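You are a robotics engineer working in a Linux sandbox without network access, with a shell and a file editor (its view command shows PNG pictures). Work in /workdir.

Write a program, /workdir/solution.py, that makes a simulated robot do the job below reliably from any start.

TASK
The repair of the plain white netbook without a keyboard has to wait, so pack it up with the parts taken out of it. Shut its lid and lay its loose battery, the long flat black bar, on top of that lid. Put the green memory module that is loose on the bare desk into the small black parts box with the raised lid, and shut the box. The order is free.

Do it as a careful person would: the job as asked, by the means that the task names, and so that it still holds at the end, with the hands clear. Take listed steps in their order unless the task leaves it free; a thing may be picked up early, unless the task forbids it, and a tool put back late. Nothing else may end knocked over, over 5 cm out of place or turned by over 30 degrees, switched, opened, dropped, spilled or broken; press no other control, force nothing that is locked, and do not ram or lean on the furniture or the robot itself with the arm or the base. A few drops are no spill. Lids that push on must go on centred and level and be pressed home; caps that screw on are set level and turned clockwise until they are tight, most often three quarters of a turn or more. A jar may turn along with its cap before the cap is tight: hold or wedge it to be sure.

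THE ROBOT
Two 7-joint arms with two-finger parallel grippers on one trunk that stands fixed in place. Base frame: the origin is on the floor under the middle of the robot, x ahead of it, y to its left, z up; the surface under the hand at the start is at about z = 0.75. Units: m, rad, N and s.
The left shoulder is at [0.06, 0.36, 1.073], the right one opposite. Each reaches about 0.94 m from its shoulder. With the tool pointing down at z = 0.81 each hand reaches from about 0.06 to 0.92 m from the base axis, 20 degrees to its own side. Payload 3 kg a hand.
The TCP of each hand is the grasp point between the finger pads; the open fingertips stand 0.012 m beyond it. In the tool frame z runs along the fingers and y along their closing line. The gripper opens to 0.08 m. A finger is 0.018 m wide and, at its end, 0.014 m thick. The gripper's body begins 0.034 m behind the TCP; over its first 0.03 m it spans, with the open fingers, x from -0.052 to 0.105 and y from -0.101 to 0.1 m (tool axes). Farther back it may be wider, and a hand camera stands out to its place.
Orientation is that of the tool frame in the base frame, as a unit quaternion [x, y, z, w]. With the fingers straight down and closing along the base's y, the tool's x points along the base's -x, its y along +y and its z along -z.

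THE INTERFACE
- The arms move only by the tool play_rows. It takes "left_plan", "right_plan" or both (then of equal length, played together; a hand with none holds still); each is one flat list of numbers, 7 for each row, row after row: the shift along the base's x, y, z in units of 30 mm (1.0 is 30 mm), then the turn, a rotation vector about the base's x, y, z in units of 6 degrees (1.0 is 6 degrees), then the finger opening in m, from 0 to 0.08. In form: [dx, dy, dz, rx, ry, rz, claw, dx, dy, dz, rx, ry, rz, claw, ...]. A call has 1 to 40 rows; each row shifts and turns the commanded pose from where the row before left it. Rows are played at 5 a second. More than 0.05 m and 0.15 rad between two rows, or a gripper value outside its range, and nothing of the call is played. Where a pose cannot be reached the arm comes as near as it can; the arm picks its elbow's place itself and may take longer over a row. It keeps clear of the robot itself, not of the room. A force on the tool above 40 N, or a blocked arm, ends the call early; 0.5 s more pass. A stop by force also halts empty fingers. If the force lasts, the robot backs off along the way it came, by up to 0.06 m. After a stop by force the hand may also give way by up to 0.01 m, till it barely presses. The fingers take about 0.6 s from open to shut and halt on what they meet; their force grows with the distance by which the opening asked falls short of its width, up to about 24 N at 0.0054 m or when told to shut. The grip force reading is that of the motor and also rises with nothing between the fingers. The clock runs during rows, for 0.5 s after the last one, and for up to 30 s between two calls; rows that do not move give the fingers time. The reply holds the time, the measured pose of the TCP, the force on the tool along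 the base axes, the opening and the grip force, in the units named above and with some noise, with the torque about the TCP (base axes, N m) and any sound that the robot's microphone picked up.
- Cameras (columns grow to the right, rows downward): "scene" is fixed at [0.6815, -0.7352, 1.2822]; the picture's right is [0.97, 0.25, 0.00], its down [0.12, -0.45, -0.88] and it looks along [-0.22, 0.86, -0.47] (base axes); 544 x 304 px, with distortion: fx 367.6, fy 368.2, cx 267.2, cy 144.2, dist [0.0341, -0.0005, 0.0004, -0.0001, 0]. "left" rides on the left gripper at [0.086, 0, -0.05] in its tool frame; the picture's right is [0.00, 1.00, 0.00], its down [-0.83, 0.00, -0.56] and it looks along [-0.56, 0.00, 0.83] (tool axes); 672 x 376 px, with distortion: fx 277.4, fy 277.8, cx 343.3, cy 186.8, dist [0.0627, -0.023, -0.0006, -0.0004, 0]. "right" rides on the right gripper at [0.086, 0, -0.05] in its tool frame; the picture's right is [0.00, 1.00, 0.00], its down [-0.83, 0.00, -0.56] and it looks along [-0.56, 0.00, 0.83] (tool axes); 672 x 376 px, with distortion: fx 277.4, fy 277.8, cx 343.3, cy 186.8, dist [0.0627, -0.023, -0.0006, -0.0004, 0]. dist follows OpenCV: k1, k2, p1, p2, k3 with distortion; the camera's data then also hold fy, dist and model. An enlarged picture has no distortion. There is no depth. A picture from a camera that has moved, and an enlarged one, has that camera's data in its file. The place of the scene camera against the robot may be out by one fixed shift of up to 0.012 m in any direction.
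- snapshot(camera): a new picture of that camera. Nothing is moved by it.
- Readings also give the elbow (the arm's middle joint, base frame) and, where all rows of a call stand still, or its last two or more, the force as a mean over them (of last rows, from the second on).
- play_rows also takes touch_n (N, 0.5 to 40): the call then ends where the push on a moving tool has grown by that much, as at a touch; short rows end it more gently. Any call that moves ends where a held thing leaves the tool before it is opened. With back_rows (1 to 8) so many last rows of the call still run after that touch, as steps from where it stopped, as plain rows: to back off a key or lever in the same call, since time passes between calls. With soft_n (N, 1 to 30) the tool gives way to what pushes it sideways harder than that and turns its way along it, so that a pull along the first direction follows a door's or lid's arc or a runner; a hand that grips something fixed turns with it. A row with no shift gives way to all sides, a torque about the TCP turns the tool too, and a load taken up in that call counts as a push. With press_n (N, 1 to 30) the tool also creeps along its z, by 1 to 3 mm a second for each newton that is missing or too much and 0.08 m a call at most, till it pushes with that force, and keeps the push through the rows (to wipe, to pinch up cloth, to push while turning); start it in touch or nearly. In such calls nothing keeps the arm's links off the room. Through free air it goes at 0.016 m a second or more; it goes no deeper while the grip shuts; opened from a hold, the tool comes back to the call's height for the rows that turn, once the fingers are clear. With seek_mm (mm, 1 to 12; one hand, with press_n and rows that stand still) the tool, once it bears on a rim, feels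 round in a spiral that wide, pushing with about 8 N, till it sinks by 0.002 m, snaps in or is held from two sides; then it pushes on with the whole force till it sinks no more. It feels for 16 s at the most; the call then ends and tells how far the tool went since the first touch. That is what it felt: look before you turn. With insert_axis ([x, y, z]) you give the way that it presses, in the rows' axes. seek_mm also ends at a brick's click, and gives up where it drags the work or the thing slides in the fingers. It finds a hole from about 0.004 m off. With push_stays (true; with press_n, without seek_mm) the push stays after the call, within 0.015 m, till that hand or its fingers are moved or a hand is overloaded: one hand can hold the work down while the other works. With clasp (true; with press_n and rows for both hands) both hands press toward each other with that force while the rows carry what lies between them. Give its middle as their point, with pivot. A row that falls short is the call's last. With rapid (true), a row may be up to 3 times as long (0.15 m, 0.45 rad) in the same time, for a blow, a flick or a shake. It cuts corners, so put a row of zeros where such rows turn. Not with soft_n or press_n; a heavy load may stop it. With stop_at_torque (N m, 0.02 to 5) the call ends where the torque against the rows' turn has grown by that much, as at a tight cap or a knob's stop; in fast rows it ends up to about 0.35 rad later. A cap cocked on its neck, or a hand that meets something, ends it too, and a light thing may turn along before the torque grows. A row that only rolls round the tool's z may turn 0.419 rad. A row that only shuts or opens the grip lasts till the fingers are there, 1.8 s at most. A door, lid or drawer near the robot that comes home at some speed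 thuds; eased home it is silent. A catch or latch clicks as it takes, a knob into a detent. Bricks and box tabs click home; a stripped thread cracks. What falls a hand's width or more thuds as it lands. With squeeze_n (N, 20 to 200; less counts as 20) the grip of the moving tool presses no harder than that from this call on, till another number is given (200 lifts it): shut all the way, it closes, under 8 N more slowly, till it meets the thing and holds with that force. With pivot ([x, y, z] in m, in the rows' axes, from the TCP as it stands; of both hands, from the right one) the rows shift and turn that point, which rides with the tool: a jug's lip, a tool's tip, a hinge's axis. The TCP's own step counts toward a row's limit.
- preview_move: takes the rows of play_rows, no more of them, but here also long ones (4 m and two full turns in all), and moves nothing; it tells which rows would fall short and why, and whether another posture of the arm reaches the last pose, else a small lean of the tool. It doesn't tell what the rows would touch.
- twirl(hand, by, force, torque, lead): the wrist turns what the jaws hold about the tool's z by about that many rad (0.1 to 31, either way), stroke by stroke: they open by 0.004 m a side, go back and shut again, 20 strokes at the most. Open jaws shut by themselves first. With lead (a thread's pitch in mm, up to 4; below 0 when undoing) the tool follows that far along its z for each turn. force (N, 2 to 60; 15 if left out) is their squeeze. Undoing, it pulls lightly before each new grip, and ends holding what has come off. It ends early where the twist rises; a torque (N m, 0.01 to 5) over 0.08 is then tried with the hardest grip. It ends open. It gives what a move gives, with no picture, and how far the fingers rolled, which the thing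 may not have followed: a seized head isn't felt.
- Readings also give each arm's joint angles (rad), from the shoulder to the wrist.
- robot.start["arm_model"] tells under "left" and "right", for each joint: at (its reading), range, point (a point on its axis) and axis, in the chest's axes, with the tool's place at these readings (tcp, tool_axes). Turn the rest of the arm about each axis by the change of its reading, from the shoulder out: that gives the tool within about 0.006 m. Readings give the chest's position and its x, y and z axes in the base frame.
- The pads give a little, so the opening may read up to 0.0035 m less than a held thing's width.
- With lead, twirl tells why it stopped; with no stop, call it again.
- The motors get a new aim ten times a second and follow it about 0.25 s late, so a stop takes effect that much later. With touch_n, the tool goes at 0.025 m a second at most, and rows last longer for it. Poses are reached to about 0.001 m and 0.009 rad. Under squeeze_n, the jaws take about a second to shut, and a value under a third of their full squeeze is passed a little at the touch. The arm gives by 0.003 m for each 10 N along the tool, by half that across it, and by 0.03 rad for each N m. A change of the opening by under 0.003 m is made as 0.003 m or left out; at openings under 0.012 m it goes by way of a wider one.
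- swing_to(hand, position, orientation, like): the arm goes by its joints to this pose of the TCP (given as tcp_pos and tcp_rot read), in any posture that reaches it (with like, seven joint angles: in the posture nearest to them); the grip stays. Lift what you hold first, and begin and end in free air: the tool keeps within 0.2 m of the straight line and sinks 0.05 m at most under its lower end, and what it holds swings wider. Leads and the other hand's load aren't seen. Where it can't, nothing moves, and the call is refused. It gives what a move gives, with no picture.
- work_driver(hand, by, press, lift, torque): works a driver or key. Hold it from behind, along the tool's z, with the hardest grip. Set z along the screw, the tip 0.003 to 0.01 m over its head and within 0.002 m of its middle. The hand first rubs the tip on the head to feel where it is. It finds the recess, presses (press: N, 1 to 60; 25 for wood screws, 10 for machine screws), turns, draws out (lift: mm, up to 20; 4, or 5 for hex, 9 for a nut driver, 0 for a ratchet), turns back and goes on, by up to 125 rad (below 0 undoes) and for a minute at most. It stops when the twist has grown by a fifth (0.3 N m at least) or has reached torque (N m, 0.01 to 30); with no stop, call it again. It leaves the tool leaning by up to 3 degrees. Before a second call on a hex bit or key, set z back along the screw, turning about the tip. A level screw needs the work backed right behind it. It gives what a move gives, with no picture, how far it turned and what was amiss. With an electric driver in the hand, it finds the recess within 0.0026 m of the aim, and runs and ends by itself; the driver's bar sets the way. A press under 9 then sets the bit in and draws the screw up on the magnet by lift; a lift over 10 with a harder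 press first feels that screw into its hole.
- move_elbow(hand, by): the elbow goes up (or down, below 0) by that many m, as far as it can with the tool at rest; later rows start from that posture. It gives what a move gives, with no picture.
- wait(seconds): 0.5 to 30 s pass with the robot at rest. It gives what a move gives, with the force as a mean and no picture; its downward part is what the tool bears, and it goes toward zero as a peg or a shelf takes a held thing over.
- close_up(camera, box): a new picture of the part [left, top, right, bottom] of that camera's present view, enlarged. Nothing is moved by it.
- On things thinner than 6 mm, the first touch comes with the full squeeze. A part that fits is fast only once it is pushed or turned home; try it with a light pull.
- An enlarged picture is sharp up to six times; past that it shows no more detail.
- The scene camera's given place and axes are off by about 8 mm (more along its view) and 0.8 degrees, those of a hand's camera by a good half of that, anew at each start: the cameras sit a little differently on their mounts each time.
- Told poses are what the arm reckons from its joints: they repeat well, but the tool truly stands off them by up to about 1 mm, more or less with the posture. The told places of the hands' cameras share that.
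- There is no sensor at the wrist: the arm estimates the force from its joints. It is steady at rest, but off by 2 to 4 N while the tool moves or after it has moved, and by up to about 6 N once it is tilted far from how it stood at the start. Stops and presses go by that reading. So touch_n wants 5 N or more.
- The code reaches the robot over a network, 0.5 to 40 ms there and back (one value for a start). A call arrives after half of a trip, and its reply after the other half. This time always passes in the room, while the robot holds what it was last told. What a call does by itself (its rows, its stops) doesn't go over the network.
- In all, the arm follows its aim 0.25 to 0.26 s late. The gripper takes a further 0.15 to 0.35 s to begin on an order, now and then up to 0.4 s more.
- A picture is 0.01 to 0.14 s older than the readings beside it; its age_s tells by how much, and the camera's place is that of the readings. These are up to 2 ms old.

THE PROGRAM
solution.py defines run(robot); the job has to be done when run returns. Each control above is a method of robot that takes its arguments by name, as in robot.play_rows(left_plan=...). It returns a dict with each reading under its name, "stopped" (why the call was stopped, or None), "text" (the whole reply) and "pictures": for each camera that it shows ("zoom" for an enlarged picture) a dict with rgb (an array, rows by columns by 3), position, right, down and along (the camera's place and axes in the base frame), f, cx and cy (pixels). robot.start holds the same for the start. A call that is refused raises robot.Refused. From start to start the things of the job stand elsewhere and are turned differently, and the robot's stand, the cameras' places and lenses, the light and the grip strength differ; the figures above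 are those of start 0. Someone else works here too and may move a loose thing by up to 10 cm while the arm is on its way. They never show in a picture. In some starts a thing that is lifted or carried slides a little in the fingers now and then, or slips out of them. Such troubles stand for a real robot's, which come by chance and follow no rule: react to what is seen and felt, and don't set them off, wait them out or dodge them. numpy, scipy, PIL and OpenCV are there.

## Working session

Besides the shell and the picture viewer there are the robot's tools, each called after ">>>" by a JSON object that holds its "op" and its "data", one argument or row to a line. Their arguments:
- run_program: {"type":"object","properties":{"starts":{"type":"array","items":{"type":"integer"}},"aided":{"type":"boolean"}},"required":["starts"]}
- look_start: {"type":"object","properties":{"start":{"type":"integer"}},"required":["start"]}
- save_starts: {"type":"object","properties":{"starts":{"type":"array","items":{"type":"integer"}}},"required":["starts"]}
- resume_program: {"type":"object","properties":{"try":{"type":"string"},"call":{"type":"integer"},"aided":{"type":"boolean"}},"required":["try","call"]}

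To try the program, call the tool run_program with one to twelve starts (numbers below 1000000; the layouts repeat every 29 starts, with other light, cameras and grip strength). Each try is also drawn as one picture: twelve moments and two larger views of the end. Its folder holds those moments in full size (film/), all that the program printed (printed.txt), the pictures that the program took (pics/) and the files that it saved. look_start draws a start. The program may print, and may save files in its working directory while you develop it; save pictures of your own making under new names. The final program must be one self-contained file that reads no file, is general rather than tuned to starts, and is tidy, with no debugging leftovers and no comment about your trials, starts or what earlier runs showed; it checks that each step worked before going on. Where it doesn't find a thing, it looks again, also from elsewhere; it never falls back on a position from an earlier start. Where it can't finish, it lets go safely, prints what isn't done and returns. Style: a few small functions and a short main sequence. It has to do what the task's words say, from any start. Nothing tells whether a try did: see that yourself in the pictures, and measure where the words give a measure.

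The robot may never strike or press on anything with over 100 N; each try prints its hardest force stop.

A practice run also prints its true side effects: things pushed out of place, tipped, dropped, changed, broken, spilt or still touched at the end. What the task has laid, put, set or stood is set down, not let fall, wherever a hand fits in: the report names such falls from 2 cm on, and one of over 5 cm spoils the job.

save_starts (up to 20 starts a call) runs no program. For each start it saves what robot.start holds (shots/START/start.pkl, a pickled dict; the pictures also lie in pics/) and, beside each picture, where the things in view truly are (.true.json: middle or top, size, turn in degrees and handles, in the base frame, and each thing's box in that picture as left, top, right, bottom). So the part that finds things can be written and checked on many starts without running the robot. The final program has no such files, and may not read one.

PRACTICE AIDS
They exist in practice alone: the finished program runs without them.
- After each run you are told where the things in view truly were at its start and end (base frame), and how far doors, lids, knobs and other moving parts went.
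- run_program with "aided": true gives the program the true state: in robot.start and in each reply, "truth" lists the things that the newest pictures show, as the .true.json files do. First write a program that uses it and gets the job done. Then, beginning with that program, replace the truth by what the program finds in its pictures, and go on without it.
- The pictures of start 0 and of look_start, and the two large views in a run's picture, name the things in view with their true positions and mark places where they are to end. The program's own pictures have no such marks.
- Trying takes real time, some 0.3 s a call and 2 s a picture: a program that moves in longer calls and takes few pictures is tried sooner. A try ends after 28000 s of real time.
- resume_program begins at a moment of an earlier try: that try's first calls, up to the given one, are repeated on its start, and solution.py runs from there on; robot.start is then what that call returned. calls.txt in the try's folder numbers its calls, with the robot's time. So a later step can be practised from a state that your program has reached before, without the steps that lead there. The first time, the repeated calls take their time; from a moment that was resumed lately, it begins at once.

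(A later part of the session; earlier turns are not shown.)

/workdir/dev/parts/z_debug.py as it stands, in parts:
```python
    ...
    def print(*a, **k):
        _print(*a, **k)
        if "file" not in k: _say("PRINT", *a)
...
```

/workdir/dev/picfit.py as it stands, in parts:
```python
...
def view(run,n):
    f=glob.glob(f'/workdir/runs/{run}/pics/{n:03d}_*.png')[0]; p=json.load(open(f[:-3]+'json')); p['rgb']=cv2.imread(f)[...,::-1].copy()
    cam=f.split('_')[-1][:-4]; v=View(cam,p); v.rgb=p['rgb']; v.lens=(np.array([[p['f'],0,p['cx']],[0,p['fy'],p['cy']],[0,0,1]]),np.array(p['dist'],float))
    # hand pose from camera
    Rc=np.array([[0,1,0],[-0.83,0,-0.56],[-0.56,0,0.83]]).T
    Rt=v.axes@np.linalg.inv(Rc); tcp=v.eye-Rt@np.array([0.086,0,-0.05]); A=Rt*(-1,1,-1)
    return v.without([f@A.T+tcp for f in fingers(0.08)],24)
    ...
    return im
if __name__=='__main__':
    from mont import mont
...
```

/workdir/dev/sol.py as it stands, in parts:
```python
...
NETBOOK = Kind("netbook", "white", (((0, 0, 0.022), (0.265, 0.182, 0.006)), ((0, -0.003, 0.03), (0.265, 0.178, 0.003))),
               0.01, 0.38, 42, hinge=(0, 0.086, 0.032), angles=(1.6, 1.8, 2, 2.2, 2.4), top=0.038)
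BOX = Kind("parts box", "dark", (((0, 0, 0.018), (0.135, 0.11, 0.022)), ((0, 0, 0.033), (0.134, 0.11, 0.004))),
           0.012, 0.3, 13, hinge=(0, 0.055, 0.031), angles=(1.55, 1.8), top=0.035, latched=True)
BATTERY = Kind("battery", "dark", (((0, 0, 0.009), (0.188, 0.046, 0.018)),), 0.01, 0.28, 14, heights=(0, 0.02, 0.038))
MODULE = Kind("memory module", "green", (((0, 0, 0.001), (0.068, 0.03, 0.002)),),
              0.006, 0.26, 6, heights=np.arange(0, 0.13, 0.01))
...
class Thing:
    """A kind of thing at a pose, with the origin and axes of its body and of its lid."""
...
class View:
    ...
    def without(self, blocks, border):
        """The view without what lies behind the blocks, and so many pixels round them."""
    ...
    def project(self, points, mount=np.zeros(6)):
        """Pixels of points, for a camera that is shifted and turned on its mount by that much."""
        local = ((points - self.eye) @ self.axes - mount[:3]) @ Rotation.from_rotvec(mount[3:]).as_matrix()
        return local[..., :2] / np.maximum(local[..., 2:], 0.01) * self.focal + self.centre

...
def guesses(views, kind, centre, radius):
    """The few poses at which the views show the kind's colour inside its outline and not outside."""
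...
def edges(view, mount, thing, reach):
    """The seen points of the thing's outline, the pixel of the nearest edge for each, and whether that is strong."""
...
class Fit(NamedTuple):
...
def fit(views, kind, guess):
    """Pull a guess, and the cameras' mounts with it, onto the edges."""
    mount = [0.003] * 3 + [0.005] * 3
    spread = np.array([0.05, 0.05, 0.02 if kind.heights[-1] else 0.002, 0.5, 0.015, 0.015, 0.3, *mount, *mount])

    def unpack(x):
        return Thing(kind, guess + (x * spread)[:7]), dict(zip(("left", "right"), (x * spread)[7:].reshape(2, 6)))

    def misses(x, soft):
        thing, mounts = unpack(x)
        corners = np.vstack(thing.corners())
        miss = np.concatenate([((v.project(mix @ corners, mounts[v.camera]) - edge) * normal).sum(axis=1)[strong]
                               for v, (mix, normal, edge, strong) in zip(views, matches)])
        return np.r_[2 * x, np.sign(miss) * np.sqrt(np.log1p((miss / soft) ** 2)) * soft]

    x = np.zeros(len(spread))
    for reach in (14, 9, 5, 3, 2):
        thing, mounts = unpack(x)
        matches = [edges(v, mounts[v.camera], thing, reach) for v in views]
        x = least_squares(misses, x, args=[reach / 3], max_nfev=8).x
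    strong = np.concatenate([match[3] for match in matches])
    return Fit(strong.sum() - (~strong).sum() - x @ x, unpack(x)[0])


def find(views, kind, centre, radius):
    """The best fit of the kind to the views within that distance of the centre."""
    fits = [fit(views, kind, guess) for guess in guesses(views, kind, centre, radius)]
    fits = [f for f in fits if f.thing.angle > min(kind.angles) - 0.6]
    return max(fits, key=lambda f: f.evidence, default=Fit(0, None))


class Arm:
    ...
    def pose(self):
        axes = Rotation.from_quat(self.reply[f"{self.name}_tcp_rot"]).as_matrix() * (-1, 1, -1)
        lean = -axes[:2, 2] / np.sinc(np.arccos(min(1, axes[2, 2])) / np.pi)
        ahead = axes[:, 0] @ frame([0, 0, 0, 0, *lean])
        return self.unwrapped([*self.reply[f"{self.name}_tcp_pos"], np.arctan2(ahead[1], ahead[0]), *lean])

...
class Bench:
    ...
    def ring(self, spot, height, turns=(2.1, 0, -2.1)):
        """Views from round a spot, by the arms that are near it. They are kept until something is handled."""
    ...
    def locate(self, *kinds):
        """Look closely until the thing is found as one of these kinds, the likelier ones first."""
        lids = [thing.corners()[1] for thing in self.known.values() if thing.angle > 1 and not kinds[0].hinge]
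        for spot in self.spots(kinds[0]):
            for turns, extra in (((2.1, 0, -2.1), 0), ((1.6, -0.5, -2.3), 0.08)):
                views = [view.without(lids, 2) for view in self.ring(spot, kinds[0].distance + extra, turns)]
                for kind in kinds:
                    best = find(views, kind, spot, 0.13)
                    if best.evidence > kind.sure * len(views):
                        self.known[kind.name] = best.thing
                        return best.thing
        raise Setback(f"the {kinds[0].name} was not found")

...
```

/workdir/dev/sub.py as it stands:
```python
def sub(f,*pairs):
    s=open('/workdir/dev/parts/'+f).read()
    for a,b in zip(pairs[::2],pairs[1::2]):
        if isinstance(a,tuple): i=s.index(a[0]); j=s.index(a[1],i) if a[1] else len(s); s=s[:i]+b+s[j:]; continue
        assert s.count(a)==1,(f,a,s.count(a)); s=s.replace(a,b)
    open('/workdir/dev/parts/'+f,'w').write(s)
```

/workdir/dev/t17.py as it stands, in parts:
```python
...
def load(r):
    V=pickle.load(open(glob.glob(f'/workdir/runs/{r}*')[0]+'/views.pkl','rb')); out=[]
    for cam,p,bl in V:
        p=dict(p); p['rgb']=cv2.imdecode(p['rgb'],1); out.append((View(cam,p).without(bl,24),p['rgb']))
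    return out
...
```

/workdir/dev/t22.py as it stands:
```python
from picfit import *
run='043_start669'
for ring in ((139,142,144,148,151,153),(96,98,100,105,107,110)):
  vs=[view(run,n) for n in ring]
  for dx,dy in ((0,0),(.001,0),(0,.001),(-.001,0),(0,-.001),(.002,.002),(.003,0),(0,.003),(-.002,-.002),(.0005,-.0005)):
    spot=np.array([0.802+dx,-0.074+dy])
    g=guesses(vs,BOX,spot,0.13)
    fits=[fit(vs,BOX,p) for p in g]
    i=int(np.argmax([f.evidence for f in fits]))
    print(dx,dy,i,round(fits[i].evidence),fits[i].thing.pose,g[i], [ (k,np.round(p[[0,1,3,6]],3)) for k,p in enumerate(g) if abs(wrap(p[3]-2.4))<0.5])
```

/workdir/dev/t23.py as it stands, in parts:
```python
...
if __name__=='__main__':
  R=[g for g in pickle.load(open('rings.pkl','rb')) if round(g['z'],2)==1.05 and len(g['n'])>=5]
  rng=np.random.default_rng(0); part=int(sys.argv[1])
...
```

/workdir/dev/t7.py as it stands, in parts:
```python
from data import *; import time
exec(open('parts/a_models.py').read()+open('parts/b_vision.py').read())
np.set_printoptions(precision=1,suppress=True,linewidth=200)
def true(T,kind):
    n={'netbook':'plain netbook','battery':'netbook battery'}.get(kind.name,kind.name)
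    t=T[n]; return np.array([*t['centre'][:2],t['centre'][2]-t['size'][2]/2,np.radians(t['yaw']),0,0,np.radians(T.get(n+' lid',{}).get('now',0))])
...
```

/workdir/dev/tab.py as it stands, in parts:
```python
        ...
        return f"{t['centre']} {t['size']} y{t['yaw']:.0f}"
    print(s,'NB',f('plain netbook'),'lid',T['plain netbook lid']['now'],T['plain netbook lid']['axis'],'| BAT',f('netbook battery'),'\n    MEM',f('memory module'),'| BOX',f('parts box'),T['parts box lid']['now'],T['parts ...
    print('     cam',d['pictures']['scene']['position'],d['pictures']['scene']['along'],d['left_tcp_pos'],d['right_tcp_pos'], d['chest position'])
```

```bash
cd /workdir/dev; cat > t24.py <<'E'
import pickle,sys,time
from picfit import *
def fitv(views, kind, guess, reaches=(14,9,5,3,2), nfev=8, lean=0.015, dz=0.002):
    mount = [0.003] * 3 + [0.005] * 3
    spread = np.array([0.05, 0.05, 0.02 if kind.heights[-1] else dz, 0.5, lean, lean, 0.3, *mount, *mount])
    def unpack(x):
        return Thing(kind, guess + (x * spread)[:7]), dict(zip(("left", "right"), (x * spread)[7:].reshape(2, 6)))
    def misses(x, soft):
        thing, mounts = unpack(x)
        corners = np.vstack(thing.corners())
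        miss = np.concatenate([((v.project(mix @ corners, mounts[v.camera]) - edge) * normal).sum(axis=1)[strong]
                               for v, (mix, normal, edge, strong) in zip(views, matches)])
        return np.r_[2 * x, np.sign(miss) * np.sqrt(np.log1p((miss / soft) ** 2)) * soft]
    x = np.zeros(len(spread))
    for reach in reaches:
        thing, mounts = unpack(x)
        matches = [edges(v, mounts[v.camera], thing, reach) for v in views]
        x = least_squares(misses, x, args=[reach / 3], max_nfev=nfev).x
    strong = np.concatenate([match[3] for match in matches])
    return Fit(strong.sum() - (~strong).sum() - x @ x, unpack(x)[0])
R7=(14,12,9,7,5,3,2)
V={'cur':{}, 'l3':dict(lean=.03),'l5':dict(lean=.05),'l3r7':dict(lean=.03,reaches=R7),'l5r7':dict(lean=.05,reaches=R7),'l5z3r7':dict(lean=.05,dz=.003,reaches=R7)}
def truth(s):
    t=json.load(open(glob.glob(f'/workdir/shots/{s%29}/pics/*scene.true.json')[0])); t=t if isinstance(t,list) else t.get('things',t)
    return {x['name']:x for x in t}
if __name__=='__main__':
  seen=set(); R=[]
  for g in pickle.load(open('rings.pkl','rb')):
    if round(g['z'],2)==1.05 and len(g['n'])>=5 and g['run'] not in seen and g['run'][:3] in('023','024','029','031','043'):
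        seen.add(g['run']); 
        if len(g['n'])==5:
            g['n']=[max(int(f.split('/')[-1][:3]) for f in glob.glob(f"/workdir/runs/{g['run']}/pics/*_left.png") if int(f.split('/')[-1][:3])<g['n'][0])]+g['n']
        R.append(g)
  rng=np.random.default_rng(0); part=int(sys.argv[1]); out=[]
  for g in R[part::2]:
    vs=[view(g['run'],n) for n in g['n']]; T=truth(int(g['run'].split('start')[1]))
    c=np.array(T['parts box']['centre']); h=np.array(T['parts box lid']['handles'][0])
    for j in range(3):
        gs=guesses(vs,BOX,c[:2]+rng.normal(0,.004,2),0.13)[:1]
        for k,kw in V.items():
            f=fitv(vs,BOX,gs[0],**kw); t=f.thing; m,a,s=t.blocks[1]
            out.append(dict(run=g['run'],k=k,tilt=T['parts box'].get('tilt',0),ev=f.evidence/len(vs),c=(t.blocks[0][0]-c)@t.axes,h=(h-m)@a,lean=np.degrees(np.hypot(*t.pose[4:6]))))
  pickle.dump(out,open(f't24_{part}.pkl','wb'))
E
(OMP_NUM_THREADS=1 python3 t24.py 0 &  OMP_NUM_THREADS=1 python3 t24.py 1 & wait); python3 - <<'E'
import pickle,numpy as np
np.set_printoptions(precision=1,suppress=True,linewidth=200)
O=pickle.load(open('/workdir/dev/t24_0.pkl','rb'))+pickle.load(open('/workdir/dev/t24_1.pkl','rb'))
for tilted in (0,1):
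  for k in dict.fromkeys(o['k'] for o in O):
    S=[o for o in O if o['k']==k and (o['tilt']>=2)==tilted]
    c=np.array([o['c'] for o in S])*1000; h=np.array([o['h'] for o in S])*1000; e=np.array([o['ev'] for o in S]); l=np.array([o['lean']-o['tilt'] for o in S])
    print(tilted,k,len(S),'ev',np.sort(e)[:4],np.median(e).round(1),'c',c.mean(0),c.std(0),abs(c-c.mean(0)).max(0),'h',h.mean(0),h.std(0),abs(h-h.mean(0)).max(0),'lean err',l.mean().round(1),abs(l).max().round(1))
E
```

```text
0 cur 123 ev [26.7 27.  27.2 27.9] 39.5 c [-0.1  0.9  2.1] [0.7 0.8 1.4] [1.7 2.3 3.2] h [  0.2 -58.7  -0.6] [1.  1.4 1. ] [2.7 3.4 3.9] lean err 0.3 1.1
0 l3 123 ev [26.5 27.2 27.2 27.9] 39.7 c [-0.1  0.9  2.1] [0.7 0.8 1.4] [1.7 2.2 3.3] h [  0.2 -58.7  -0.5] [1.  1.6 1. ] [2.6 3.3 4.1] lean err 0.5 2.1
0 l5 123 ev [26.7 27.5 27.7 28.2] 39.6 c [-0.1  0.9  2.1] [0.6 0.8 1.4] [1.7 2.2 3.3] h [  0.2 -58.6  -0.5] [1.  1.7 1. ] [2.6 3.3 4.1] lean err 0.7 3.1
0 l3r7 123 ev [26.5 26.5 27.5 27.9] 39.6 c [-0.1  0.9  2.1] [0.7 0.8 1.4] [1.7 2.2 3.3] h [  0.2 -58.7  -0.5] [1.  1.6 1. ] [2.6 3.3 4. ] lean err 0.5 2.1
0 l5r7 123 ev [26.9 27.2 27.2 28. ] 39.6 c [-0.1  0.9  2.1] [0.6 0.8 1.4] [1.7 2.2 3.3] h [  0.2 -58.6  -0.5] [1.  1.7 1. ] [2.6 3.3 4.1] lean err 0.7 3.2
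0 l5z3r7 123 ev [26.9 27.1 27.8 27.9] 39.6 c [-0.1  0.8  1.7] [0.7 0.8 2. ] [1.7 2.2 5.1] h [  0.2 -59.   -0.6] [1.  2.2 1. ] [2.7 4.9 3.9] lean err 0.7 3.2
1 cur 57 ev [-1.3 16.5 24.  24. ] 48.6 c [0.2 0.8 1.6] [0.8 0.9 1.4] [1.7 1.7 2.6] h [ -0.4 -58.2   0.1] [1.2 1.7 4.2] [ 2.7  5.3 31.4] lean err -1.6 3.8
1 l3 57 ev [ 0.9 23.2 24.4 24.4] 48.0 c [0.2 0.8 1.6] [0.8 0.9 1.4] [1.8 1.7 2.6] h [ -0.4 -58.6  -0. ] [1.  1.4 3.6] [ 3.2  3.8 27. ] lean err -1.1 3.8
1 l5 57 ev [-0.4 23.6 24.2 24.5] 48.4 c [0.2 0.9 1.6] [0.8 0.9 1.4] [1.8 1.7 2.6] h [ -0.4 -58.8   0. ] [1.1 1.4 3.9] [ 4.3  3.6 28.7] lean err -0.8 3.6
1 l3r7 57 ev [ 4.1 24.4 24.5 24.7] 48.4 c [0.2 0.8 1.6] [0.8 0.9 1.4] [2.  1.7 2.6] h [ -0.4 -58.6  -0.2] [1.2 1.4 2.3] [ 6.1  3.7 16.7] lean err -1.1 3.7
1 l5r7 57 ev [ 4.8 23.2 23.7 23.9] 48.4 c [0.2 0.9 1.6] [0.8 0.9 1.4] [2.  1.7 2.6] h [ -0.4 -58.9  -0.2] [1.3 1.3 2.3] [ 6.9  3.6 17.2] lean err -0.7 2.4
1 l5z3r7 57 ev [ 4.6 23.9 24.  24. ] 48.6 c [0.2 0.9 2. ] [0.8 0.9 1.8] [2.1 1.6 3.5] h [ -0.4 -58.5  -0.1] [1.3 1.7 2.4] [ 7.   4.6 17.6] lean err -0.7 2.4
```

```bash
cd /workdir/dev; rm -rf parts_bak_043; cp -r parts parts_bak_043; python3 - <<'E'
from sub import sub
sub('b_vision.py','0.5, 0.015, 0.015, 0.3, *mount','0.5, 0.03, 0.03, 0.3, *mount')
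sub('b_vision.py','for reach in (14, 9, 5, 3, 2):','for reach in (14, 12, 9, 7, 5, 3, 2):')
sub('d_bench.py','''            for turns, extra in (((2.1, 0, -2.1), 0), ((1.6, -0.5, -2.3), 0.08)):
                views = [view.without(lids, 2) for view in self.ring(spot, kinds[0].distance + extra, turns)]
                for kind in kinds:
                    best = find(views, kind, spot, 0.13)
                    if best.evidence > kind.sure * len(views):
                        self.known[kind.name] = best.thing
                        return best.thing
''','''            for kind, (turns, extra) in product(kinds, (((2.1, 0, -2.1), 0), ((1.6, -0.5, -2.3), 0.08))):
                views = [view.without(lids, 2) for view in self.ring(spot, kind.distance + extra, turns)]
                best = find(views, kind, spot, 0.13)
                if best.evidence > kind.sure * len(views):
                    self.known[kind.name] = best.thing
                    return best.thing
''')
E
./build.sh clean; python3 t22.py | cut -c1-90
cat > t25.py <<'E'
# old against new fit on all close rings of battery and module and netbook
import pickle,sys,importlib.util
from picfit import *
import sol as new, clean_043 as old
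R=[g for g in pickle.load(open('rings.pkl','rb')) if g['run'][:3] in('029','031','043')]
part=int(sys.argv[1])
for g in R[part::2]:
    z=round(g['z'],2)
    if z==1.05 and len(g['n'])==6: names=['MODULE']
    elif z==1.02: names=['MODULE']
    elif z==1.03: names=['BATTERY']
    elif z==1.13 and len(g['n'])==3: names=['NETBOOK','SHUT','BATTERY']
    else: continue
    vs=[view(g['run'],n) for n in g['n']]
    for n in names:
        res=[]
        for m in (old,new):
            k=m.NETBOOK._replace(angles=(0,)) if n=='SHUT' else getattr(m,n)
            gs=m.guesses(vs,k,g['spot'],0.13)[:4]
            res.append(max((m.fit(vs,k,p) for p in gs),key=lambda f:f.evidence))
        a,b=res
        print(n,z,g['run'],g['n'][0],round(a.evidence/len(vs)),round(b.evidence/len(vs)),'%.1f %.1f %.3f %.3f'%(1000*np.linalg.norm((a.thing.at-b.thing.at)[:2]),1000*(a.thing.at-b.thing.at)[2],abs(np.sin(a.thing.pose[3]-b.thing.pose[3])),np.hypot(*b.thing.pose[4:6])),flush=True)
E
(OMP_NUM_THREADS=1 timeout 560 python3 t25.py 0 > t25_0.txt &  OMP_NUM_THREADS=1 timeout 560 python3 t25.py 1 > t25_1.txt & wait); wc -l t25_?.txt
```

```text
733 ../sol.py
0 0 0 145 [ 0.802 -0.075  0.751  2.39   0.032  0.034  1.862] [ 0.805 -0.071  0.75   2.409 
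0.001 0 0 146 [ 0.802 -0.075  0.751  2.39   0.032  0.034  1.862] [ 0.806 -0.071  0.75   2.
0 0.001 0 146 [ 0.802 -0.075  0.751  2.39   0.031  0.034  1.862] [ 0.805 -0.07   0.75   2.
-0.001 0 0 145 [ 0.802 -0.075  0.751  2.39   0.033  0.033  1.861] [ 0.804 -0.071  0.75   2
0 -0.001 0 145 [ 0.802 -0.075  0.751  2.39   0.032  0.034  1.862] [ 0.805 -0.072  0.75   2
0.002 0.002 0 145 [ 0.802 -0.075  0.751  2.39   0.033  0.034  1.86 ] [ 0.807 -0.076  0.75 
0.003 0 0 145 [ 0.802 -0.075  0.751  2.39   0.032  0.034  1.86 ] [ 0.801 -0.071  0.75   2.
0 0.003 0 147 [ 0.802 -0.075  0.751  2.39   0.032  0.035  1.86 ] [ 0.805 -0.075  0.75   2.
-0.002 -0.002 0 145 [ 0.802 -0.075  0.751  2.39   0.032  0.035  1.861] [ 0.803 -0.073  0.7
0.0005 -0.0005 0 147 [ 0.802 -0.075  0.751  2.39   0.032  0.035  1.86 ] [ 0.805 -0.071  0.
0 0 0 145 [ 0.803 -0.075  0.752  2.395  0.039  0.043  1.83 ] [ 0.805 -0.071  0.75   2.409 
0.001 0 0 146 [ 0.803 -0.075  0.752  2.395  0.038  0.043  1.83 ] [ 0.806 -0.071  0.75   2.
0 0.001 0 148 [ 0.803 -0.075  0.752  2.394  0.039  0.043  1.829] [ 0.805 -0.07   0.75   2.
-0.001 0 0 145 [ 0.803 -0.075  0.752  2.395  0.038  0.042  1.831] [ 0.804 -0.071  0.75   2
0 -0.001 0 146 [ 0.803 -0.075  0.752  2.395  0.038  0.043  1.831] [ 0.805 -0.072  0.75   2
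0.002 0.002 0 149 [ 0.803 -0.075  0.752  2.395  0.038  0.042  1.831] [ 0.807 -0.076  0.75 
0.003 0 0 147 [ 0.803 -0.075  0.752  2.395  0.038  0.041  1.832] [ 0.801 -0.071  0.75   2.
0 0.003 0 146 [ 0.803 -0.075  0.752  2.395  0.039  0.042  1.83 ] [ 0.805 -0.075  0.75   2.
-0.002 -0.002 0 145 [ 0.803 -0.075  0.752  2.395  0.039  0.043  1.83 ] [ 0.803 -0.073  0.7
0.0005 -0.0005 0 149 [ 0.803 -0.075  0.752  2.395  0.038  0.042  1.831] [ 0.805 -0.071  0.
  253 t25_0.txt
  257 t25_1.txt
  510 total
```

```bash
cd /workdir/dev; cat t25_?.txt | python3 -c "
import sys,numpy as np
from collections import defaultdict
np.set_printoptions(precision=3,suppress=True,linewidth=200)
D=defaultdict(list)
for l in sys.stdin:
    p=l.split(); D[p[0],p[1]].append([float(x) for x in p[4:]])
sure=dict(MODULE=6,BATTERY=14,NETBOOK=42,SHUT=42)
for k,v in D.items():
    v=np.array(v); ok=v[:,0]>sure[k[0]]
    print(k,len(v),'flip',[(int(a),int(b)) for a,b in v[:,:2] if (a>sure[k[0]])!=(b>sure[k[0]])])
    if ok.any(): print('  found',ok.sum(),'min ev',v[ok,:2].min(0),'max diff',abs(v[ok,2:]).max(0))
    if (~ok).any(): print('  notfound max ev',v[~ok,:2].max(0))
"; sort -k3 t25_?.txt | grep MODULE | awk '$5<12 && $5>2'
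```

```text
('NETBOOK', '1.13') 112 flip []
  found 36 min ev [67. 67.] max diff [0.1   0.1   0.001 0.014]
  notfound max ev [34. 34.]
('SHUT', '1.13') 112 flip []
  found 76 min ev [66. 66.] max diff [3.    0.4   0.005 0.037]
  notfound max ev [27. 27.]
('BATTERY', '1.13') 112 flip []
  found 36 min ev [33. 33.] max diff [0.2   0.3   0.001 0.016]
  notfound max ev [9. 9.]
('BATTERY', '1.03') 40 flip []
  found 40 min ev [40. 39.] max diff [0.7   0.7   0.002 0.031]
('MODULE', '1.05') 77 flip []
  found 26 min ev [14. 14.] max diff [0.4   0.9   0.005 0.009]
  notfound max ev [6. 6.]
('MODULE', '1.02') 57 flip []
  found 57 min ev [8. 8.] max diff [0.4   1.1   0.016 0.008]
MODULE 1.02 029_start629 149 8 8 0.0 -0.0 0.001 0.005
MODULE 1.05 031_start655 180 6 6 0.3 0.9 0.002 0.000
MODULE 1.05 031_start655 201 5 5 0.1 0.3 0.003 0.002
MODULE 1.02 031_start655 218 8 8 0.1 -0.2 0.006 0.008
MODULE 1.05 031_start655 239 5 5 0.1 0.5 0.003 0.004
MODULE 1.02 031_start655 256 8 9 0.2 -0.2 0.005 0.006
MODULE 1.05 031_start655 277 6 6 0.2 -0.4 0.002 0.002
MODULE 1.02 031_start655 294 8 8 0.1 0.3 0.002 0.006
MODULE 1.05 031_start655 314 5 6 0.2 -1.0 0.008 0.002
MODULE 1.02 031_start655 331 8 8 0.2 0.3 0.006 0.008
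MODULE 1.05 031_start655 351 6 6 0.4 -0.4 0.014 0.001
MODULE 1.02 031_start655 368 8 8 0.1 0.5 0.001 0.008
```

>>> {"op": "run_program", "data": {
  "starts": [679,680,681,682,683,684,685,686,687,688,689,698]
}}

```text
start 679: the program ran to its end; ended at 645 s after 203 calls; force stops 0; side effects: none; picture: runs/044_start679/film.png
truly, at the start (base frame, m): plain netbook lid middle [0.448, 0.272, 0.843], turned to 134.3 degrees (shut 0.0, open 115.0); netbook battery middle [0.55, -0.225, 0.759], turned 0.0 degrees; plain netbook middle [0.32, 0.202, 0.761], turned -61.0 degrees; memory module middle [0.34, -0.15, 0.752], turned -90.0 degrees; parts box middle [0.777, -0.043, 0.765], turned -84.0 degrees; parts box lid middle [0.843, -0.037, 0.835], turned to 100.0 degrees (shut 0.0, open 105.0); power supply switch middle [0.721, -0.397, 0.837], turned to -12.0 degrees (shut -12.0, open 12.0); cross bit middle [0.58, -0.265, 0.758], turned -90.0 degrees; precision screwdriver middle [0.58, -0.334, 0.761], turned -90.0 degrees; wire loop middle [0.688, -0.158, 0.752], turned -90.0 degrees; bench power supply middle [0.755, -0.362, 0.792], turned -91.0 degrees; volume dial middle [0.678, 0.322, 0.869], turned to 60.0 degrees (shut 0.0, open 240.0); voltage dial middle [0.723, -0.472, 0.842], turned to 0.0 degrees (shut 0.0, open 240.0); disc lid middle [0.689, 0.232, 0.865], turned to -0.0 degrees (shut 0.0, open 80.0); tuning dial middle [0.678, 0.142, 0.869], turned to 60.0 degrees (shut 0.0, open 240.0); mode switch middle [0.705, 0.329, 0.866], slid to 0.0 (shut 0.0, open 0.018)
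truly, at the end (base frame, m): plain netbook lid middle [0.318, 0.2, 0.783], turned to -0.0 degrees (shut 0.0, open 115.0); netbook battery middle [0.317, 0.201, 0.797], turned -41.0 degrees; plain netbook middle [0.318, 0.2, 0.761], turned -62.0 degrees; memory module middle [0.778, -0.045, 0.759], turned -173.0 degrees; parts box middle [0.779, -0.046, 0.765], turned -84.0 degrees; parts box lid middle [0.778, -0.046, 0.783], turned to -0.0 degrees (shut 0.0, open 105.0); toothbrush middle [0.392, -0.533, 0.756], turned 21.0 degrees; dusting brush middle [0.368, -0.481, 0.756], turned 23.0 degrees; long flat screwdriver middle [0.434, -0.566, 0.763], turned 30.0 degrees; charging plug middle [0.586, -0.46, 0.756], turned 8.0 degrees; screw tin middle [0.393, -0.286, 0.764], turned -90.0 degrees; volume dial middle [0.678, 0.322, 0.869], turned to 60.0 degrees (shut 0.0, open 240.0); precision screwdriver middle [0.58, -0.334, 0.761], turned -90.0 degrees; voltage dial middle [0.723, -0.472, 0.842], turned to 0.0 degrees (shut 0.0, open 240.0); spare netbook keyboard middle [0.335, -0.78, 0.752], turned -86.0 degrees; power supply switch middle [0.721, -0.397, 0.837], turned to -12.0 degrees (shut -12.0, open 12.0)
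truly, parts that move: plain netbook lid turns from 0 (shut) to 115 (open) degrees: 134.3 at the start, -0 to 134.3 on the way, -0 at the end; parts box lid turns from 0 (shut) to 105 (open) degrees: 100 at the start, -0 to 100.1 on the way, -0 at the end; power supply switch turns from -12 (shut) to 12 (open) degrees: -12 at the start, -12 to -12 on the way, -12 at the end; volume dial turns from 0 (shut) to 240 (open) degrees: 60 at the start, 60 to 60 on the way, 60 at the end; voltage dial turns from 0 (shut) to 240 (open) degrees: 0 at the start, 0 to 0 on the way, 0 at the end; disc lid turns from 0 (shut) to 80 (open) degrees: -0 at the start, -0 to -0 on the way, -0 at the end; tuning dial turns from 0 (shut) to 240 (open) degrees: 60 at the start, 60 to 60 on the way, 60 at the end; mode switch slides from 0 (shut) to 18 (open) mm: 0 at the start, 0 to 0 on the way, 0 at the end
Setback: the right hand lost what it held
Setback: the right hand lost what it held

start 680: the program ran to its end; ended at 539 s after 167 calls; force stops 1, the hardest at 40 N; side effects: none; picture: runs/044_start680/film.png
truly, at the start (base frame, m): plain netbook lid middle [0.448, 0.272, 0.843], turned to 134.3 degrees (shut 0.0, open 115.0); netbook battery middle [0.55, -0.225, 0.759], turned 0.0 degrees; plain netbook middle [0.32, 0.202, 0.761], turned -61.0 degrees; memory module middle [0.34, -0.15, 0.752], turned -90.0 degrees; parts box middle [0.81, -0.024, 0.768], turned 60.0 degrees; parts box lid middle [0.748, 0.012, 0.833], turned to 100.8 degrees (shut 0.0, open 105.0); tuning dial middle [0.678, 0.142, 0.869], turned to 60.0 degrees (shut 0.0, open 240.0); disc lid middle [0.689, 0.232, 0.865], turned to -0.0 degrees (shut 0.0, open 80.0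); play button middle [0.706, 0.144, 0.863], slid to -0.0 (shut 0.0, open 0.002); volume dial middle [0.678, 0.322, 0.869], turned to 60.0 degrees (shut 0.0, open 240.0); mode switch middle [0.705, 0.329, 0.866], slid to 0.0 (shut 0.0, open 0.018); cross bit middle [0.58, -0.265, 0.758], turned -90.0 degrees; power supply switch middle [0.721, -0.397, 0.837], turned to -12.0 degrees (shut -12.0, open 12.0); stickered netbook lid middle [0.498, -0.032, 0.782], turned to -0.0 degrees (shut 0.0, open 115.0); wire loop middle [0.688, -0.158, 0.752], turned -90.0 degrees; plain netbook power button middle [0.428, 0.139, 0.776], slid to -0.0 (shut 0.0, open 0.001)
truly, at the end (base frame, m): plain netbook lid middle [0.318, 0.2, 0.783], turned to -0.0 degrees (shut 0.0, open 115.0); netbook battery middle [0.316, 0.201, 0.797], turned 119.0 degrees; plain netbook middle [0.318, 0.2, 0.761], turned -61.0 degrees; memory module middle [0.817, -0.015, 0.762], turned -30.0 degrees; parts box middle [0.81, -0.022, 0.768], turned 58.0 degrees; parts box lid middle [0.809, -0.021, 0.786], turned to -0.0 degrees (shut 0.0, open 105.0); toothbrush middle [0.392, -0.533, 0.756], turned 21.0 degrees; dusting brush middle [0.368, -0.481, 0.756], turned 23.0 degrees; long flat screwdriver middle [0.434, -0.566, 0.763], turned 30.0 degrees; charging plug middle [0.586, -0.46, 0.756], turned 8.0 degrees; screw tin middle [0.393, -0.286, 0.764], turned -90.0 degrees; volume dial middle [0.678, 0.322, 0.869], turned to 60.0 degrees (shut 0.0, open 240.0); precision screwdriver middle [0.58, -0.334, 0.761], turned -90.0 degrees; spare netbook keyboard middle [0.335, -0.78, 0.752], turned -86.0 degrees; mode switch middle [0.705, 0.329, 0.866], slid to 0.0 (shut 0.0, open 0.018); power supply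 switch middle [0.721, -0.397, 0.837], turned to -12.0 degrees (shut -12.0, open 12.0)
truly, parts that move: plain netbook lid turns from 0 (shut) to 115 (open) degrees: 134.3 at the start, -0 to 134.3 on the way, -0 at the end; parts box lid turns from 0 (shut) to 105 (open) degrees: 100.8 at the start, -0 to 102.1 on the way, -0 at the end; tuning dial turns from 0 (shut) to 240 (open) degrees: 60 at the start, 60 to 60 on the way, 60 at the end; disc lid turns from 0 (shut) to 80 (open) degrees: -0 at the start, -0 to -0 on the way, -0 at the end; play button slides from 0 (shut) to 2 (open) mm: -0 at the start, -0 to -0 on the way, -0 at the end; volume dial turns from 0 (shut) to 240 (open) degrees: 60 at the start, 60 to 60 on the way, 60 at the end; mode switch slides from 0 (shut) to 18 (open) mm: 0 at the start, 0 to 0 on the way, 0 at the end; power supply switch turns from -12 (shut) to 12 (open) degrees: -12 at the start, -12 to -12 on the way, -12 at the end
Setback: the memory module is not in the fingers

start 681: the program ran to its end; ended at 447 s after 135 calls; force stops 0; side effects: none; picture: runs/044_start681/film.png
truly, at the start (base frame, m): plain netbook lid middle [0.448, 0.272, 0.843], turned to 134.3 degrees (shut 0.0, open 115.0); netbook battery middle [0.55, -0.225, 0.759], turned 0.0 degrees; plain netbook middle [0.32, 0.202, 0.761], turned -61.0 degrees; memory module middle [0.34, -0.15, 0.752], turned -90.0 degrees; parts box middle [0.799, -0.022, 0.765], turned 97.0 degrees; parts box lid middle [0.74, -0.029, 0.836], turned to 92.9 degrees (shut 0.0, open 105.0); volume dial middle [0.678, 0.322, 0.869], turned to 60.0 degrees (shut 0.0, open 240.0); disc lid middle [0.689, 0.232, 0.865], turned to -0.0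 degrees (shut 0.0, open 80.0); mode switch middle [0.705, 0.329, 0.866], slid to 0.0 (shut 0.0, open 0.018); tuning dial middle [0.678, 0.142, 0.869], turned to 60.0 degrees (shut 0.0, open 240.0); play button middle [0.706, 0.144, 0.863], slid to -0.0 (shut 0.0, open 0.002); carrying handle middle [0.754, 0.232, 0.85], turned to -0.0 degrees (shut 0.0, open 90.0); cd radio middle [0.682, 0.232, 0.806], turned -90.0 degrees; stickered netbook lid middle [0.498, -0.032, 0.782], turned to -0.0 degrees (shut 0.0, open 115.0); stickered netbook top cover middle [0.493, -0.033, 0.765], turned -80.0 degrees; wire loop middle [0.688, -0.158, 0.752], turned -90.0 degrees
truly, at the end (base frame, m): plain netbook lid middle [0.317, 0.2, 0.783], turned to -0.0 degrees (shut 0.0, open 115.0); netbook battery middle [0.315, 0.201, 0.797], turned 97.0 degrees; plain netbook middle [0.318, 0.2, 0.761], turned -62.0 degrees; memory module middle [0.802, -0.02, 0.759], turned 8.0 degrees; parts box middle [0.8, -0.029, 0.765], turned 98.0 degrees; parts box lid middle [0.8, -0.029, 0.783], turned to -0.0 degrees (shut 0.0, open 105.0); toothbrush middle [0.392, -0.533, 0.756], turned 21.0 degrees; dusting brush middle [0.368, -0.481, 0.756], turned 23.0 degrees; long flat screwdriver middle [0.434, -0.566, 0.763], turned 30.0 degrees; rubber pad middle [0.405, -0.314, 0.753], turned -5.0 degrees; charging plug middle [0.586, -0.46, 0.756], turned 8.0 degrees; screw tin middle [0.393, -0.286, 0.764], turned -90.0 degrees; volume dial middle [0.678, 0.322, 0.869], turned to 60.0 degrees (shut 0.0, open 240.0); precision screwdriver middle [0.58, -0.334, 0.761], turned -90.0 degrees; voltage dial middle [0.723, -0.472, 0.842], turned to 0.0 degrees (shut 0.0, open 240.0); spare netbook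 keyboard middle [0.335, -0.78, 0.752], turned -86.0 degrees
truly, parts that move: plain netbook lid turns from 0 (shut) to 115 (open) degrees: 134.3 at the start, -0 to 134.3 on the way, -0 at the end; parts box lid turns from 0 (shut) to 105 (open) degrees: 92.9 at the start, -0 to 93 on the way, -0 at the end; volume dial turns from 0 (shut) to 240 (open) degrees: 60 at the start, 60 to 60 on the way, 60 at the end; disc lid turns from 0 (shut) to 80 (open) degrees: -0 at the start, -0 to -0 on the way, -0 at the end; mode switch slides from 0 (shut) to 18 (open) mm: 0 at the start, 0 to 0 on the way, 0 at the end; tuning dial turns from 0 (shut) to 240 (open) degrees: 60 at the start, 60 to 60 on the way, 60 at the end; play button slides from 0 (shut) to 2 (open) mm: -0 at the start, -0 to -0 on the way, -0 at the end; carrying handle turns from 0 (shut) to 90 (open) degrees: -0 at the start, -0 to -0 on the way, -0 at the end

start 682: the program ran to its end; ended at 452 s after 135 calls; force stops 0; side effects: none; picture: runs/044_start682/film.png
truly, at the start (base frame, m): plain netbook lid middle [0.448, 0.272, 0.843], turned to 134.3 degrees (shut 0.0, open 115.0); netbook battery middle [0.55, -0.225, 0.759], turned 0.0 degrees; plain netbook middle [0.32, 0.202, 0.761], turned -61.0 degrees; memory module middle [0.34, -0.15, 0.752], turned -90.0 degrees; parts box middle [0.763, -0.036, 0.765], turned 94.0 degrees; parts box lid middle [0.697, -0.041, 0.835], turned to 100.0 degrees (shut 0.0, open 105.0); volume dial middle [0.678, 0.322, 0.869], turned to 60.0 degrees (shut 0.0, open 240.0); disc lid middle [0.689, 0.232, 0.865], turned to -0.0 degrees (shut 0.0, open 80.0); tuning dial middle [0.678, 0.142, 0.869], turned to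 60.0 degrees (shut 0.0, open 240.0); mode switch middle [0.705, 0.329, 0.866], slid to 0.0 (shut 0.0, open 0.018); play button middle [0.706, 0.144, 0.863], slid to -0.0 (shut 0.0, open 0.002); carrying handle middle [0.754, 0.232, 0.85], turned to -0.0 degrees (shut 0.0, open 90.0); power supply switch middle [0.721, -0.397, 0.837], turned to -12.0 degrees (shut -12.0, open 12.0); cd radio middle [0.682, 0.232, 0.806], turned -90.0 degrees; bench power supply middle [0.755, -0.362, 0.792], turned -91.0 degrees; voltage dial middle [0.723, -0.472, 0.842], turned to 0.0 degrees (shut 0.0, open 240.0)
truly, at the end (base frame, m): plain netbook lid middle [0.318, 0.201, 0.783], turned to -0.0 degrees (shut 0.0, open 115.0); netbook battery middle [0.315, 0.201, 0.797], turned -41.0 degrees; plain netbook middle [0.318, 0.201, 0.761], turned -61.0 degrees; memory module middle [0.763, -0.038, 0.759], turned 4.0 degrees; parts box middle [0.764, -0.038, 0.765], turned 94.0 degrees; parts box lid middle [0.765, -0.038, 0.783], turned to -0.0 degrees (shut 0.0, open 105.0); toothbrush middle [0.392, -0.533, 0.756], turned 21.0 degrees; dusting brush middle [0.368, -0.481, 0.756], turned 23.0 degrees; long flat screwdriver middle [0.434, -0.566, 0.763], turned 30.0 degrees; charging plug middle [0.586, -0.46, 0.756], turned 8.0 degrees; screw tin middle [0.393, -0.286, 0.764], turned -90.0 degrees; volume dial middle [0.678, 0.322, 0.869], turned to 60.0 degrees (shut 0.0, open 240.0); precision screwdriver middle [0.58, -0.334, 0.761], turned -90.0 degrees; voltage dial middle [0.723, -0.472, 0.842], turned to 0.0 degrees (shut 0.0, open 240.0); spare netbook keyboard middle [0.335, -0.78, 0.752], turned -86.0 degrees; power supply switch middle [0.721, -0.397, 0.837], turned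 to -12.0 degrees (shut -12.0, open 12.0)
truly, parts that move: plain netbook lid turns from 0 (shut) to 115 (open) degrees: 134.3 at the start, -0 to 134.3 on the way, -0 at the end; parts box lid turns from 0 (shut) to 105 (open) degrees: 100 at the start, -0 to 100.1 on the way, -0 at the end; volume dial turns from 0 (shut) to 240 (open) degrees: 60 at the start, 60 to 60 on the way, 60 at the end; disc lid turns from 0 (shut) to 80 (open) degrees: -0 at the start, -0 to -0 on the way, -0 at the end; tuning dial turns from 0 (shut) to 240 (open) degrees: 60 at the start, 60 to 60 on the way, 60 at the end; mode switch slides from 0 (shut) to 18 (open) mm: 0 at the start, 0 to 0 on the way, 0 at the end; play button slides from 0 (shut) to 2 (open) mm: -0 at the start, -0 to -0 on the way, -0 at the end; carrying handle turns from 0 (shut) to 90 (open) degrees: -0 at the start, -0 to -0 on the way, -0 at the end

start 683: the program ran to its end; ended at 456 s after 137 calls; force stops 0; side effects: none; picture: runs/044_start683/film.png
truly, at the start (base frame, m): plain netbook lid middle [0.448, 0.272, 0.843], turned to 134.3 degrees (shut 0.0, open 115.0); netbook battery middle [0.55, -0.225, 0.759], turned 0.0 degrees; plain netbook middle [0.32, 0.202, 0.761], turned -61.0 degrees; memory module middle [0.34, -0.15, 0.752], turned -90.0 degrees; parts box middle [0.782, 0.006, 0.765], turned -2.0 degrees; parts box lid middle [0.785, 0.077, 0.834], turned to 105.0 degrees (shut 0.0, open 105.0); volume dial middle [0.678, 0.322, 0.869], turned to 60.0 degrees (shut 0.0, open 240.0); stickered netbook lid middle [0.498, -0.032, 0.782], turned to -0.0 degrees (shut 0.0, open 115.0); disc lid middle [0.689, 0.232, 0.865], turned to -0.0 degrees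 (shut 0.0, open 80.0); stickered netbook top cover middle [0.493, -0.033, 0.765], turned -80.0 degrees; mode switch middle [0.705, 0.329, 0.866], slid to 0.0 (shut 0.0, open 0.018); tuning dial middle [0.678, 0.142, 0.869], turned to 60.0 degrees (shut 0.0, open 240.0); stickered netbook middle [0.505, -0.031, 0.762], turned -80.0 degrees; play button middle [0.706, 0.144, 0.863], slid to -0.0 (shut 0.0, open 0.002); cross bit middle [0.58, -0.265, 0.758], turned -90.0 degrees; wire loop middle [0.688, -0.158, 0.752], turned -90.0 degrees
truly, at the end (base frame, m): plain netbook lid middle [0.318, 0.2, 0.783], turned to -0.0 degrees (shut 0.0, open 115.0); netbook battery middle [0.315, 0.202, 0.797], turned -41.0 degrees; plain netbook middle [0.319, 0.2, 0.761], turned -61.0 degrees; memory module middle [0.783, 0.008, 0.759], turned -92.0 degrees; parts box middle [0.777, 0.006, 0.765], turned -3.0 degrees; parts box lid middle [0.777, 0.005, 0.783], turned to -0.0 degrees (shut 0.0, open 105.0); toothbrush middle [0.392, -0.533, 0.756], turned 21.0 degrees; dusting brush middle [0.368, -0.481, 0.756], turned 23.0 degrees; long flat screwdriver middle [0.434, -0.566, 0.763], turned 30.0 degrees; charging plug middle [0.586, -0.46, 0.756], turned 8.0 degrees; screw tin middle [0.393, -0.286, 0.764], turned -90.0 degrees; volume dial middle [0.678, 0.322, 0.869], turned to 60.0 degrees (shut 0.0, open 240.0); precision screwdriver middle [0.58, -0.336, 0.761], turned -90.0 degrees; voltage dial middle [0.723, -0.472, 0.842], turned to 0.0 degrees (shut 0.0, open 240.0); spare netbook keyboard middle [0.335, -0.78, 0.752], turned -86.0 degrees; mode switch middle [0.705, 0.329, 0.866], slid to 0.0 (shut 0.0, open 0.018)
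truly, parts that move: plain netbook lid turns from 0 (shut) to 115 (open) degrees: 134.3 at the start, -0 to 134.3 on the way, -0 at the end; parts box lid turns from 0 (shut) to 105 (open) degrees: 105 at the start, -0 to 105 on the way, -0 at the end; volume dial turns from 0 (shut) to 240 (open) degrees: 60 at the start, 60 to 60 on the way, 60 at the end; stickered netbook lid turns from 0 (shut) to 115 (open) degrees: -0 at the start, -0 to -0 on the way, -0 at the end; disc lid turns from 0 (shut) to 80 (open) degrees: -0 at the start, -0 to -0 on the way, -0 at the end; mode switch slides from 0 (shut) to 18 (open) mm: 0 at the start, 0 to 0 on the way, 0 at the end; tuning dial turns from 0 (shut) to 240 (open) degrees: 60 at the start, 60 to 60 on the way, 60 at the end; play button slides from 0 (shut) to 2 (open) mm: -0 at the start, -0 to -0 on the way, -0 at the end

start 684: the program ran to its end; ended at 460 s after 137 calls; force stops 0; side effects: none; picture: runs/044_start684/film.png
truly, at the start (base frame, m): plain netbook lid middle [0.448, 0.322, 0.843], turned to 134.3 degrees (shut 0.0, open 115.0); netbook battery middle [0.55, -0.175, 0.759], turned 0.0 degrees; plain netbook middle [0.32, 0.252, 0.761], turned -61.0 degrees; memory module middle [0.34, -0.1, 0.752], turned -90.0 degrees; parts box middle [0.784, 0.017, 0.765], turned 98.0 degrees; parts box lid middle [0.729, 0.009, 0.836], turned to 89.0 degrees (shut 0.0, open 105.0); disc lid middle [0.689, 0.282, 0.865], turned to -0.0 degrees (shut 0.0, open 80.0); volume dial middle [0.678, 0.372, 0.869], turned to 60.0 degrees (shut 0.0, open 240.0); tuning dial middle [0.678, 0.192, 0.869], turned to 60.0 degrees (shut 0.0, open 240.0); mode switch middle [0.705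, 0.379, 0.866], slid to 0.0 (shut 0.0, open 0.018); play button middle [0.706, 0.194, 0.863], slid to -0.0 (shut 0.0, open 0.002); carrying handle middle [0.754, 0.282, 0.85], turned to -0.0 degrees (shut 0.0, open 90.0); cd radio middle [0.682, 0.282, 0.806], turned -90.0 degrees; stickered netbook lid middle [0.498, 0.018, 0.782], turned to -0.0 degrees (shut 0.0, open 115.0); cross bit middle [0.58, -0.215, 0.758], turned -90.0 degrees; wire loop middle [0.688, -0.108, 0.752], turned -90.0 degrees
truly, at the end (base frame, m): plain netbook lid middle [0.318, 0.25, 0.783], turned to -0.0 degrees (shut 0.0, open 115.0); netbook battery middle [0.315, 0.25, 0.797], turned 98.0 degrees; plain netbook middle [0.318, 0.25, 0.761], turned -62.0 degrees; memory module middle [0.785, 0.014, 0.759], turned -174.0 degrees; parts box middle [0.784, 0.023, 0.765], turned 97.0 degrees; parts box lid middle [0.784, 0.023, 0.783], turned to -0.0 degrees (shut 0.0, open 105.0); toothbrush middle [0.392, -0.483, 0.756], turned 21.0 degrees; long flat screwdriver middle [0.434, -0.516, 0.763], turned 30.0 degrees; dusting brush middle [0.368, -0.431, 0.756], turned 23.0 degrees; volume dial middle [0.678, 0.372, 0.869], turned to 60.0 degrees (shut 0.0, open 240.0); spare netbook keyboard middle [0.335, -0.73, 0.752], turned -86.0 degrees; charging plug middle [0.586, -0.41, 0.756], turned 8.0 degrees; carton flap middle [0.581, -0.793, 0.848], turned to -0.0 degrees (shut 0.0, open 120.0); plain netbook top cover middle [0.313, 0.247, 0.765], turned -62.0 degrees; voltage dial middle [0.723, -0.422, 0.842], turned to 0.0 degrees (shut 0.0, open 240.0); screw tin middle [0.393, -0.236, 0.764], turned -90.0 degrees
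truly, parts that move: plain netbook lid turns from 0 (shut) to 115 (open) degrees: 134.3 at the start, -0 to 134.3 on the way, -0 at the end; parts box lid turns from 0 (shut) to 105 (open) degrees: 89 at the start, -0 to 89 on the way, -0 at the end; disc lid turns from 0 (shut) to 80 (open) degrees: -0 at the start, -0 to -0 on the way, -0 at the end; volume dial turns from 0 (shut) to 240 (open) degrees: 60 at the start, 60 to 60 on the way, 60 at the end; tuning dial turns from 0 (shut) to 240 (open) degrees: 60 at the start, 60 to 60 on the way, 60 at the end; mode switch slides from 0 (shut) to 18 (open) mm: 0 at the start, 0 to 0 on the way, 0 at the end; play button slides from 0 (shut) to 2 (open) mm: -0 at the start, -0 to -0 on the way, -0 at the end; carrying handle turns from 0 (shut) to 90 (open) degrees: -0 at the start, -0 to -0 on the way, -0 at the end

start 685: the program ran to its end; ended at 447 s after 135 calls; force stops 0; side effects: none; picture: runs/044_start685/film.png
truly, at the start (base frame, m): plain netbook lid middle [0.448, 0.272, 0.843], turned to 134.3 degrees (shut 0.0, open 115.0); netbook battery middle [0.55, -0.225, 0.759], turned 0.0 degrees; plain netbook middle [0.32, 0.202, 0.761], turned -61.0 degrees; memory module middle [0.34, -0.15, 0.752], turned -90.0 degrees; parts box middle [0.84, -0.063, 0.767], turned 165.0 degrees; parts box lid middle [0.819, -0.131, 0.836], turned to 104.4 degrees (shut 0.0, open 105.0); tuning dial middle [0.678, 0.142, 0.869], turned to 60.0 degrees (shut 0.0, open 240.0); disc lid middle [0.689, 0.232, 0.865], turned to -0.0 degrees (shut 0.0, open 80.0); volume dial middle [0.678, 0.322, 0.869], turned to 60.0 degrees (shut 0.0, open 240.0); play button middle [0.706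, 0.144, 0.863], slid to -0.0 (shut 0.0, open 0.002); mode switch middle [0.705, 0.329, 0.866], slid to 0.0 (shut 0.0, open 0.018); carrying handle middle [0.754, 0.232, 0.85], turned to -0.0 degrees (shut 0.0, open 90.0); cd radio middle [0.682, 0.232, 0.806], turned -90.0 degrees; stickered netbook lid middle [0.498, -0.032, 0.782], turned to -0.0 degrees (shut 0.0, open 115.0); plain netbook power button middle [0.428, 0.14, 0.776], slid to -0.0 (shut 0.0, open 0.001); stickered netbook top cover middle [0.493, -0.033, 0.765], turned -80.0 degrees
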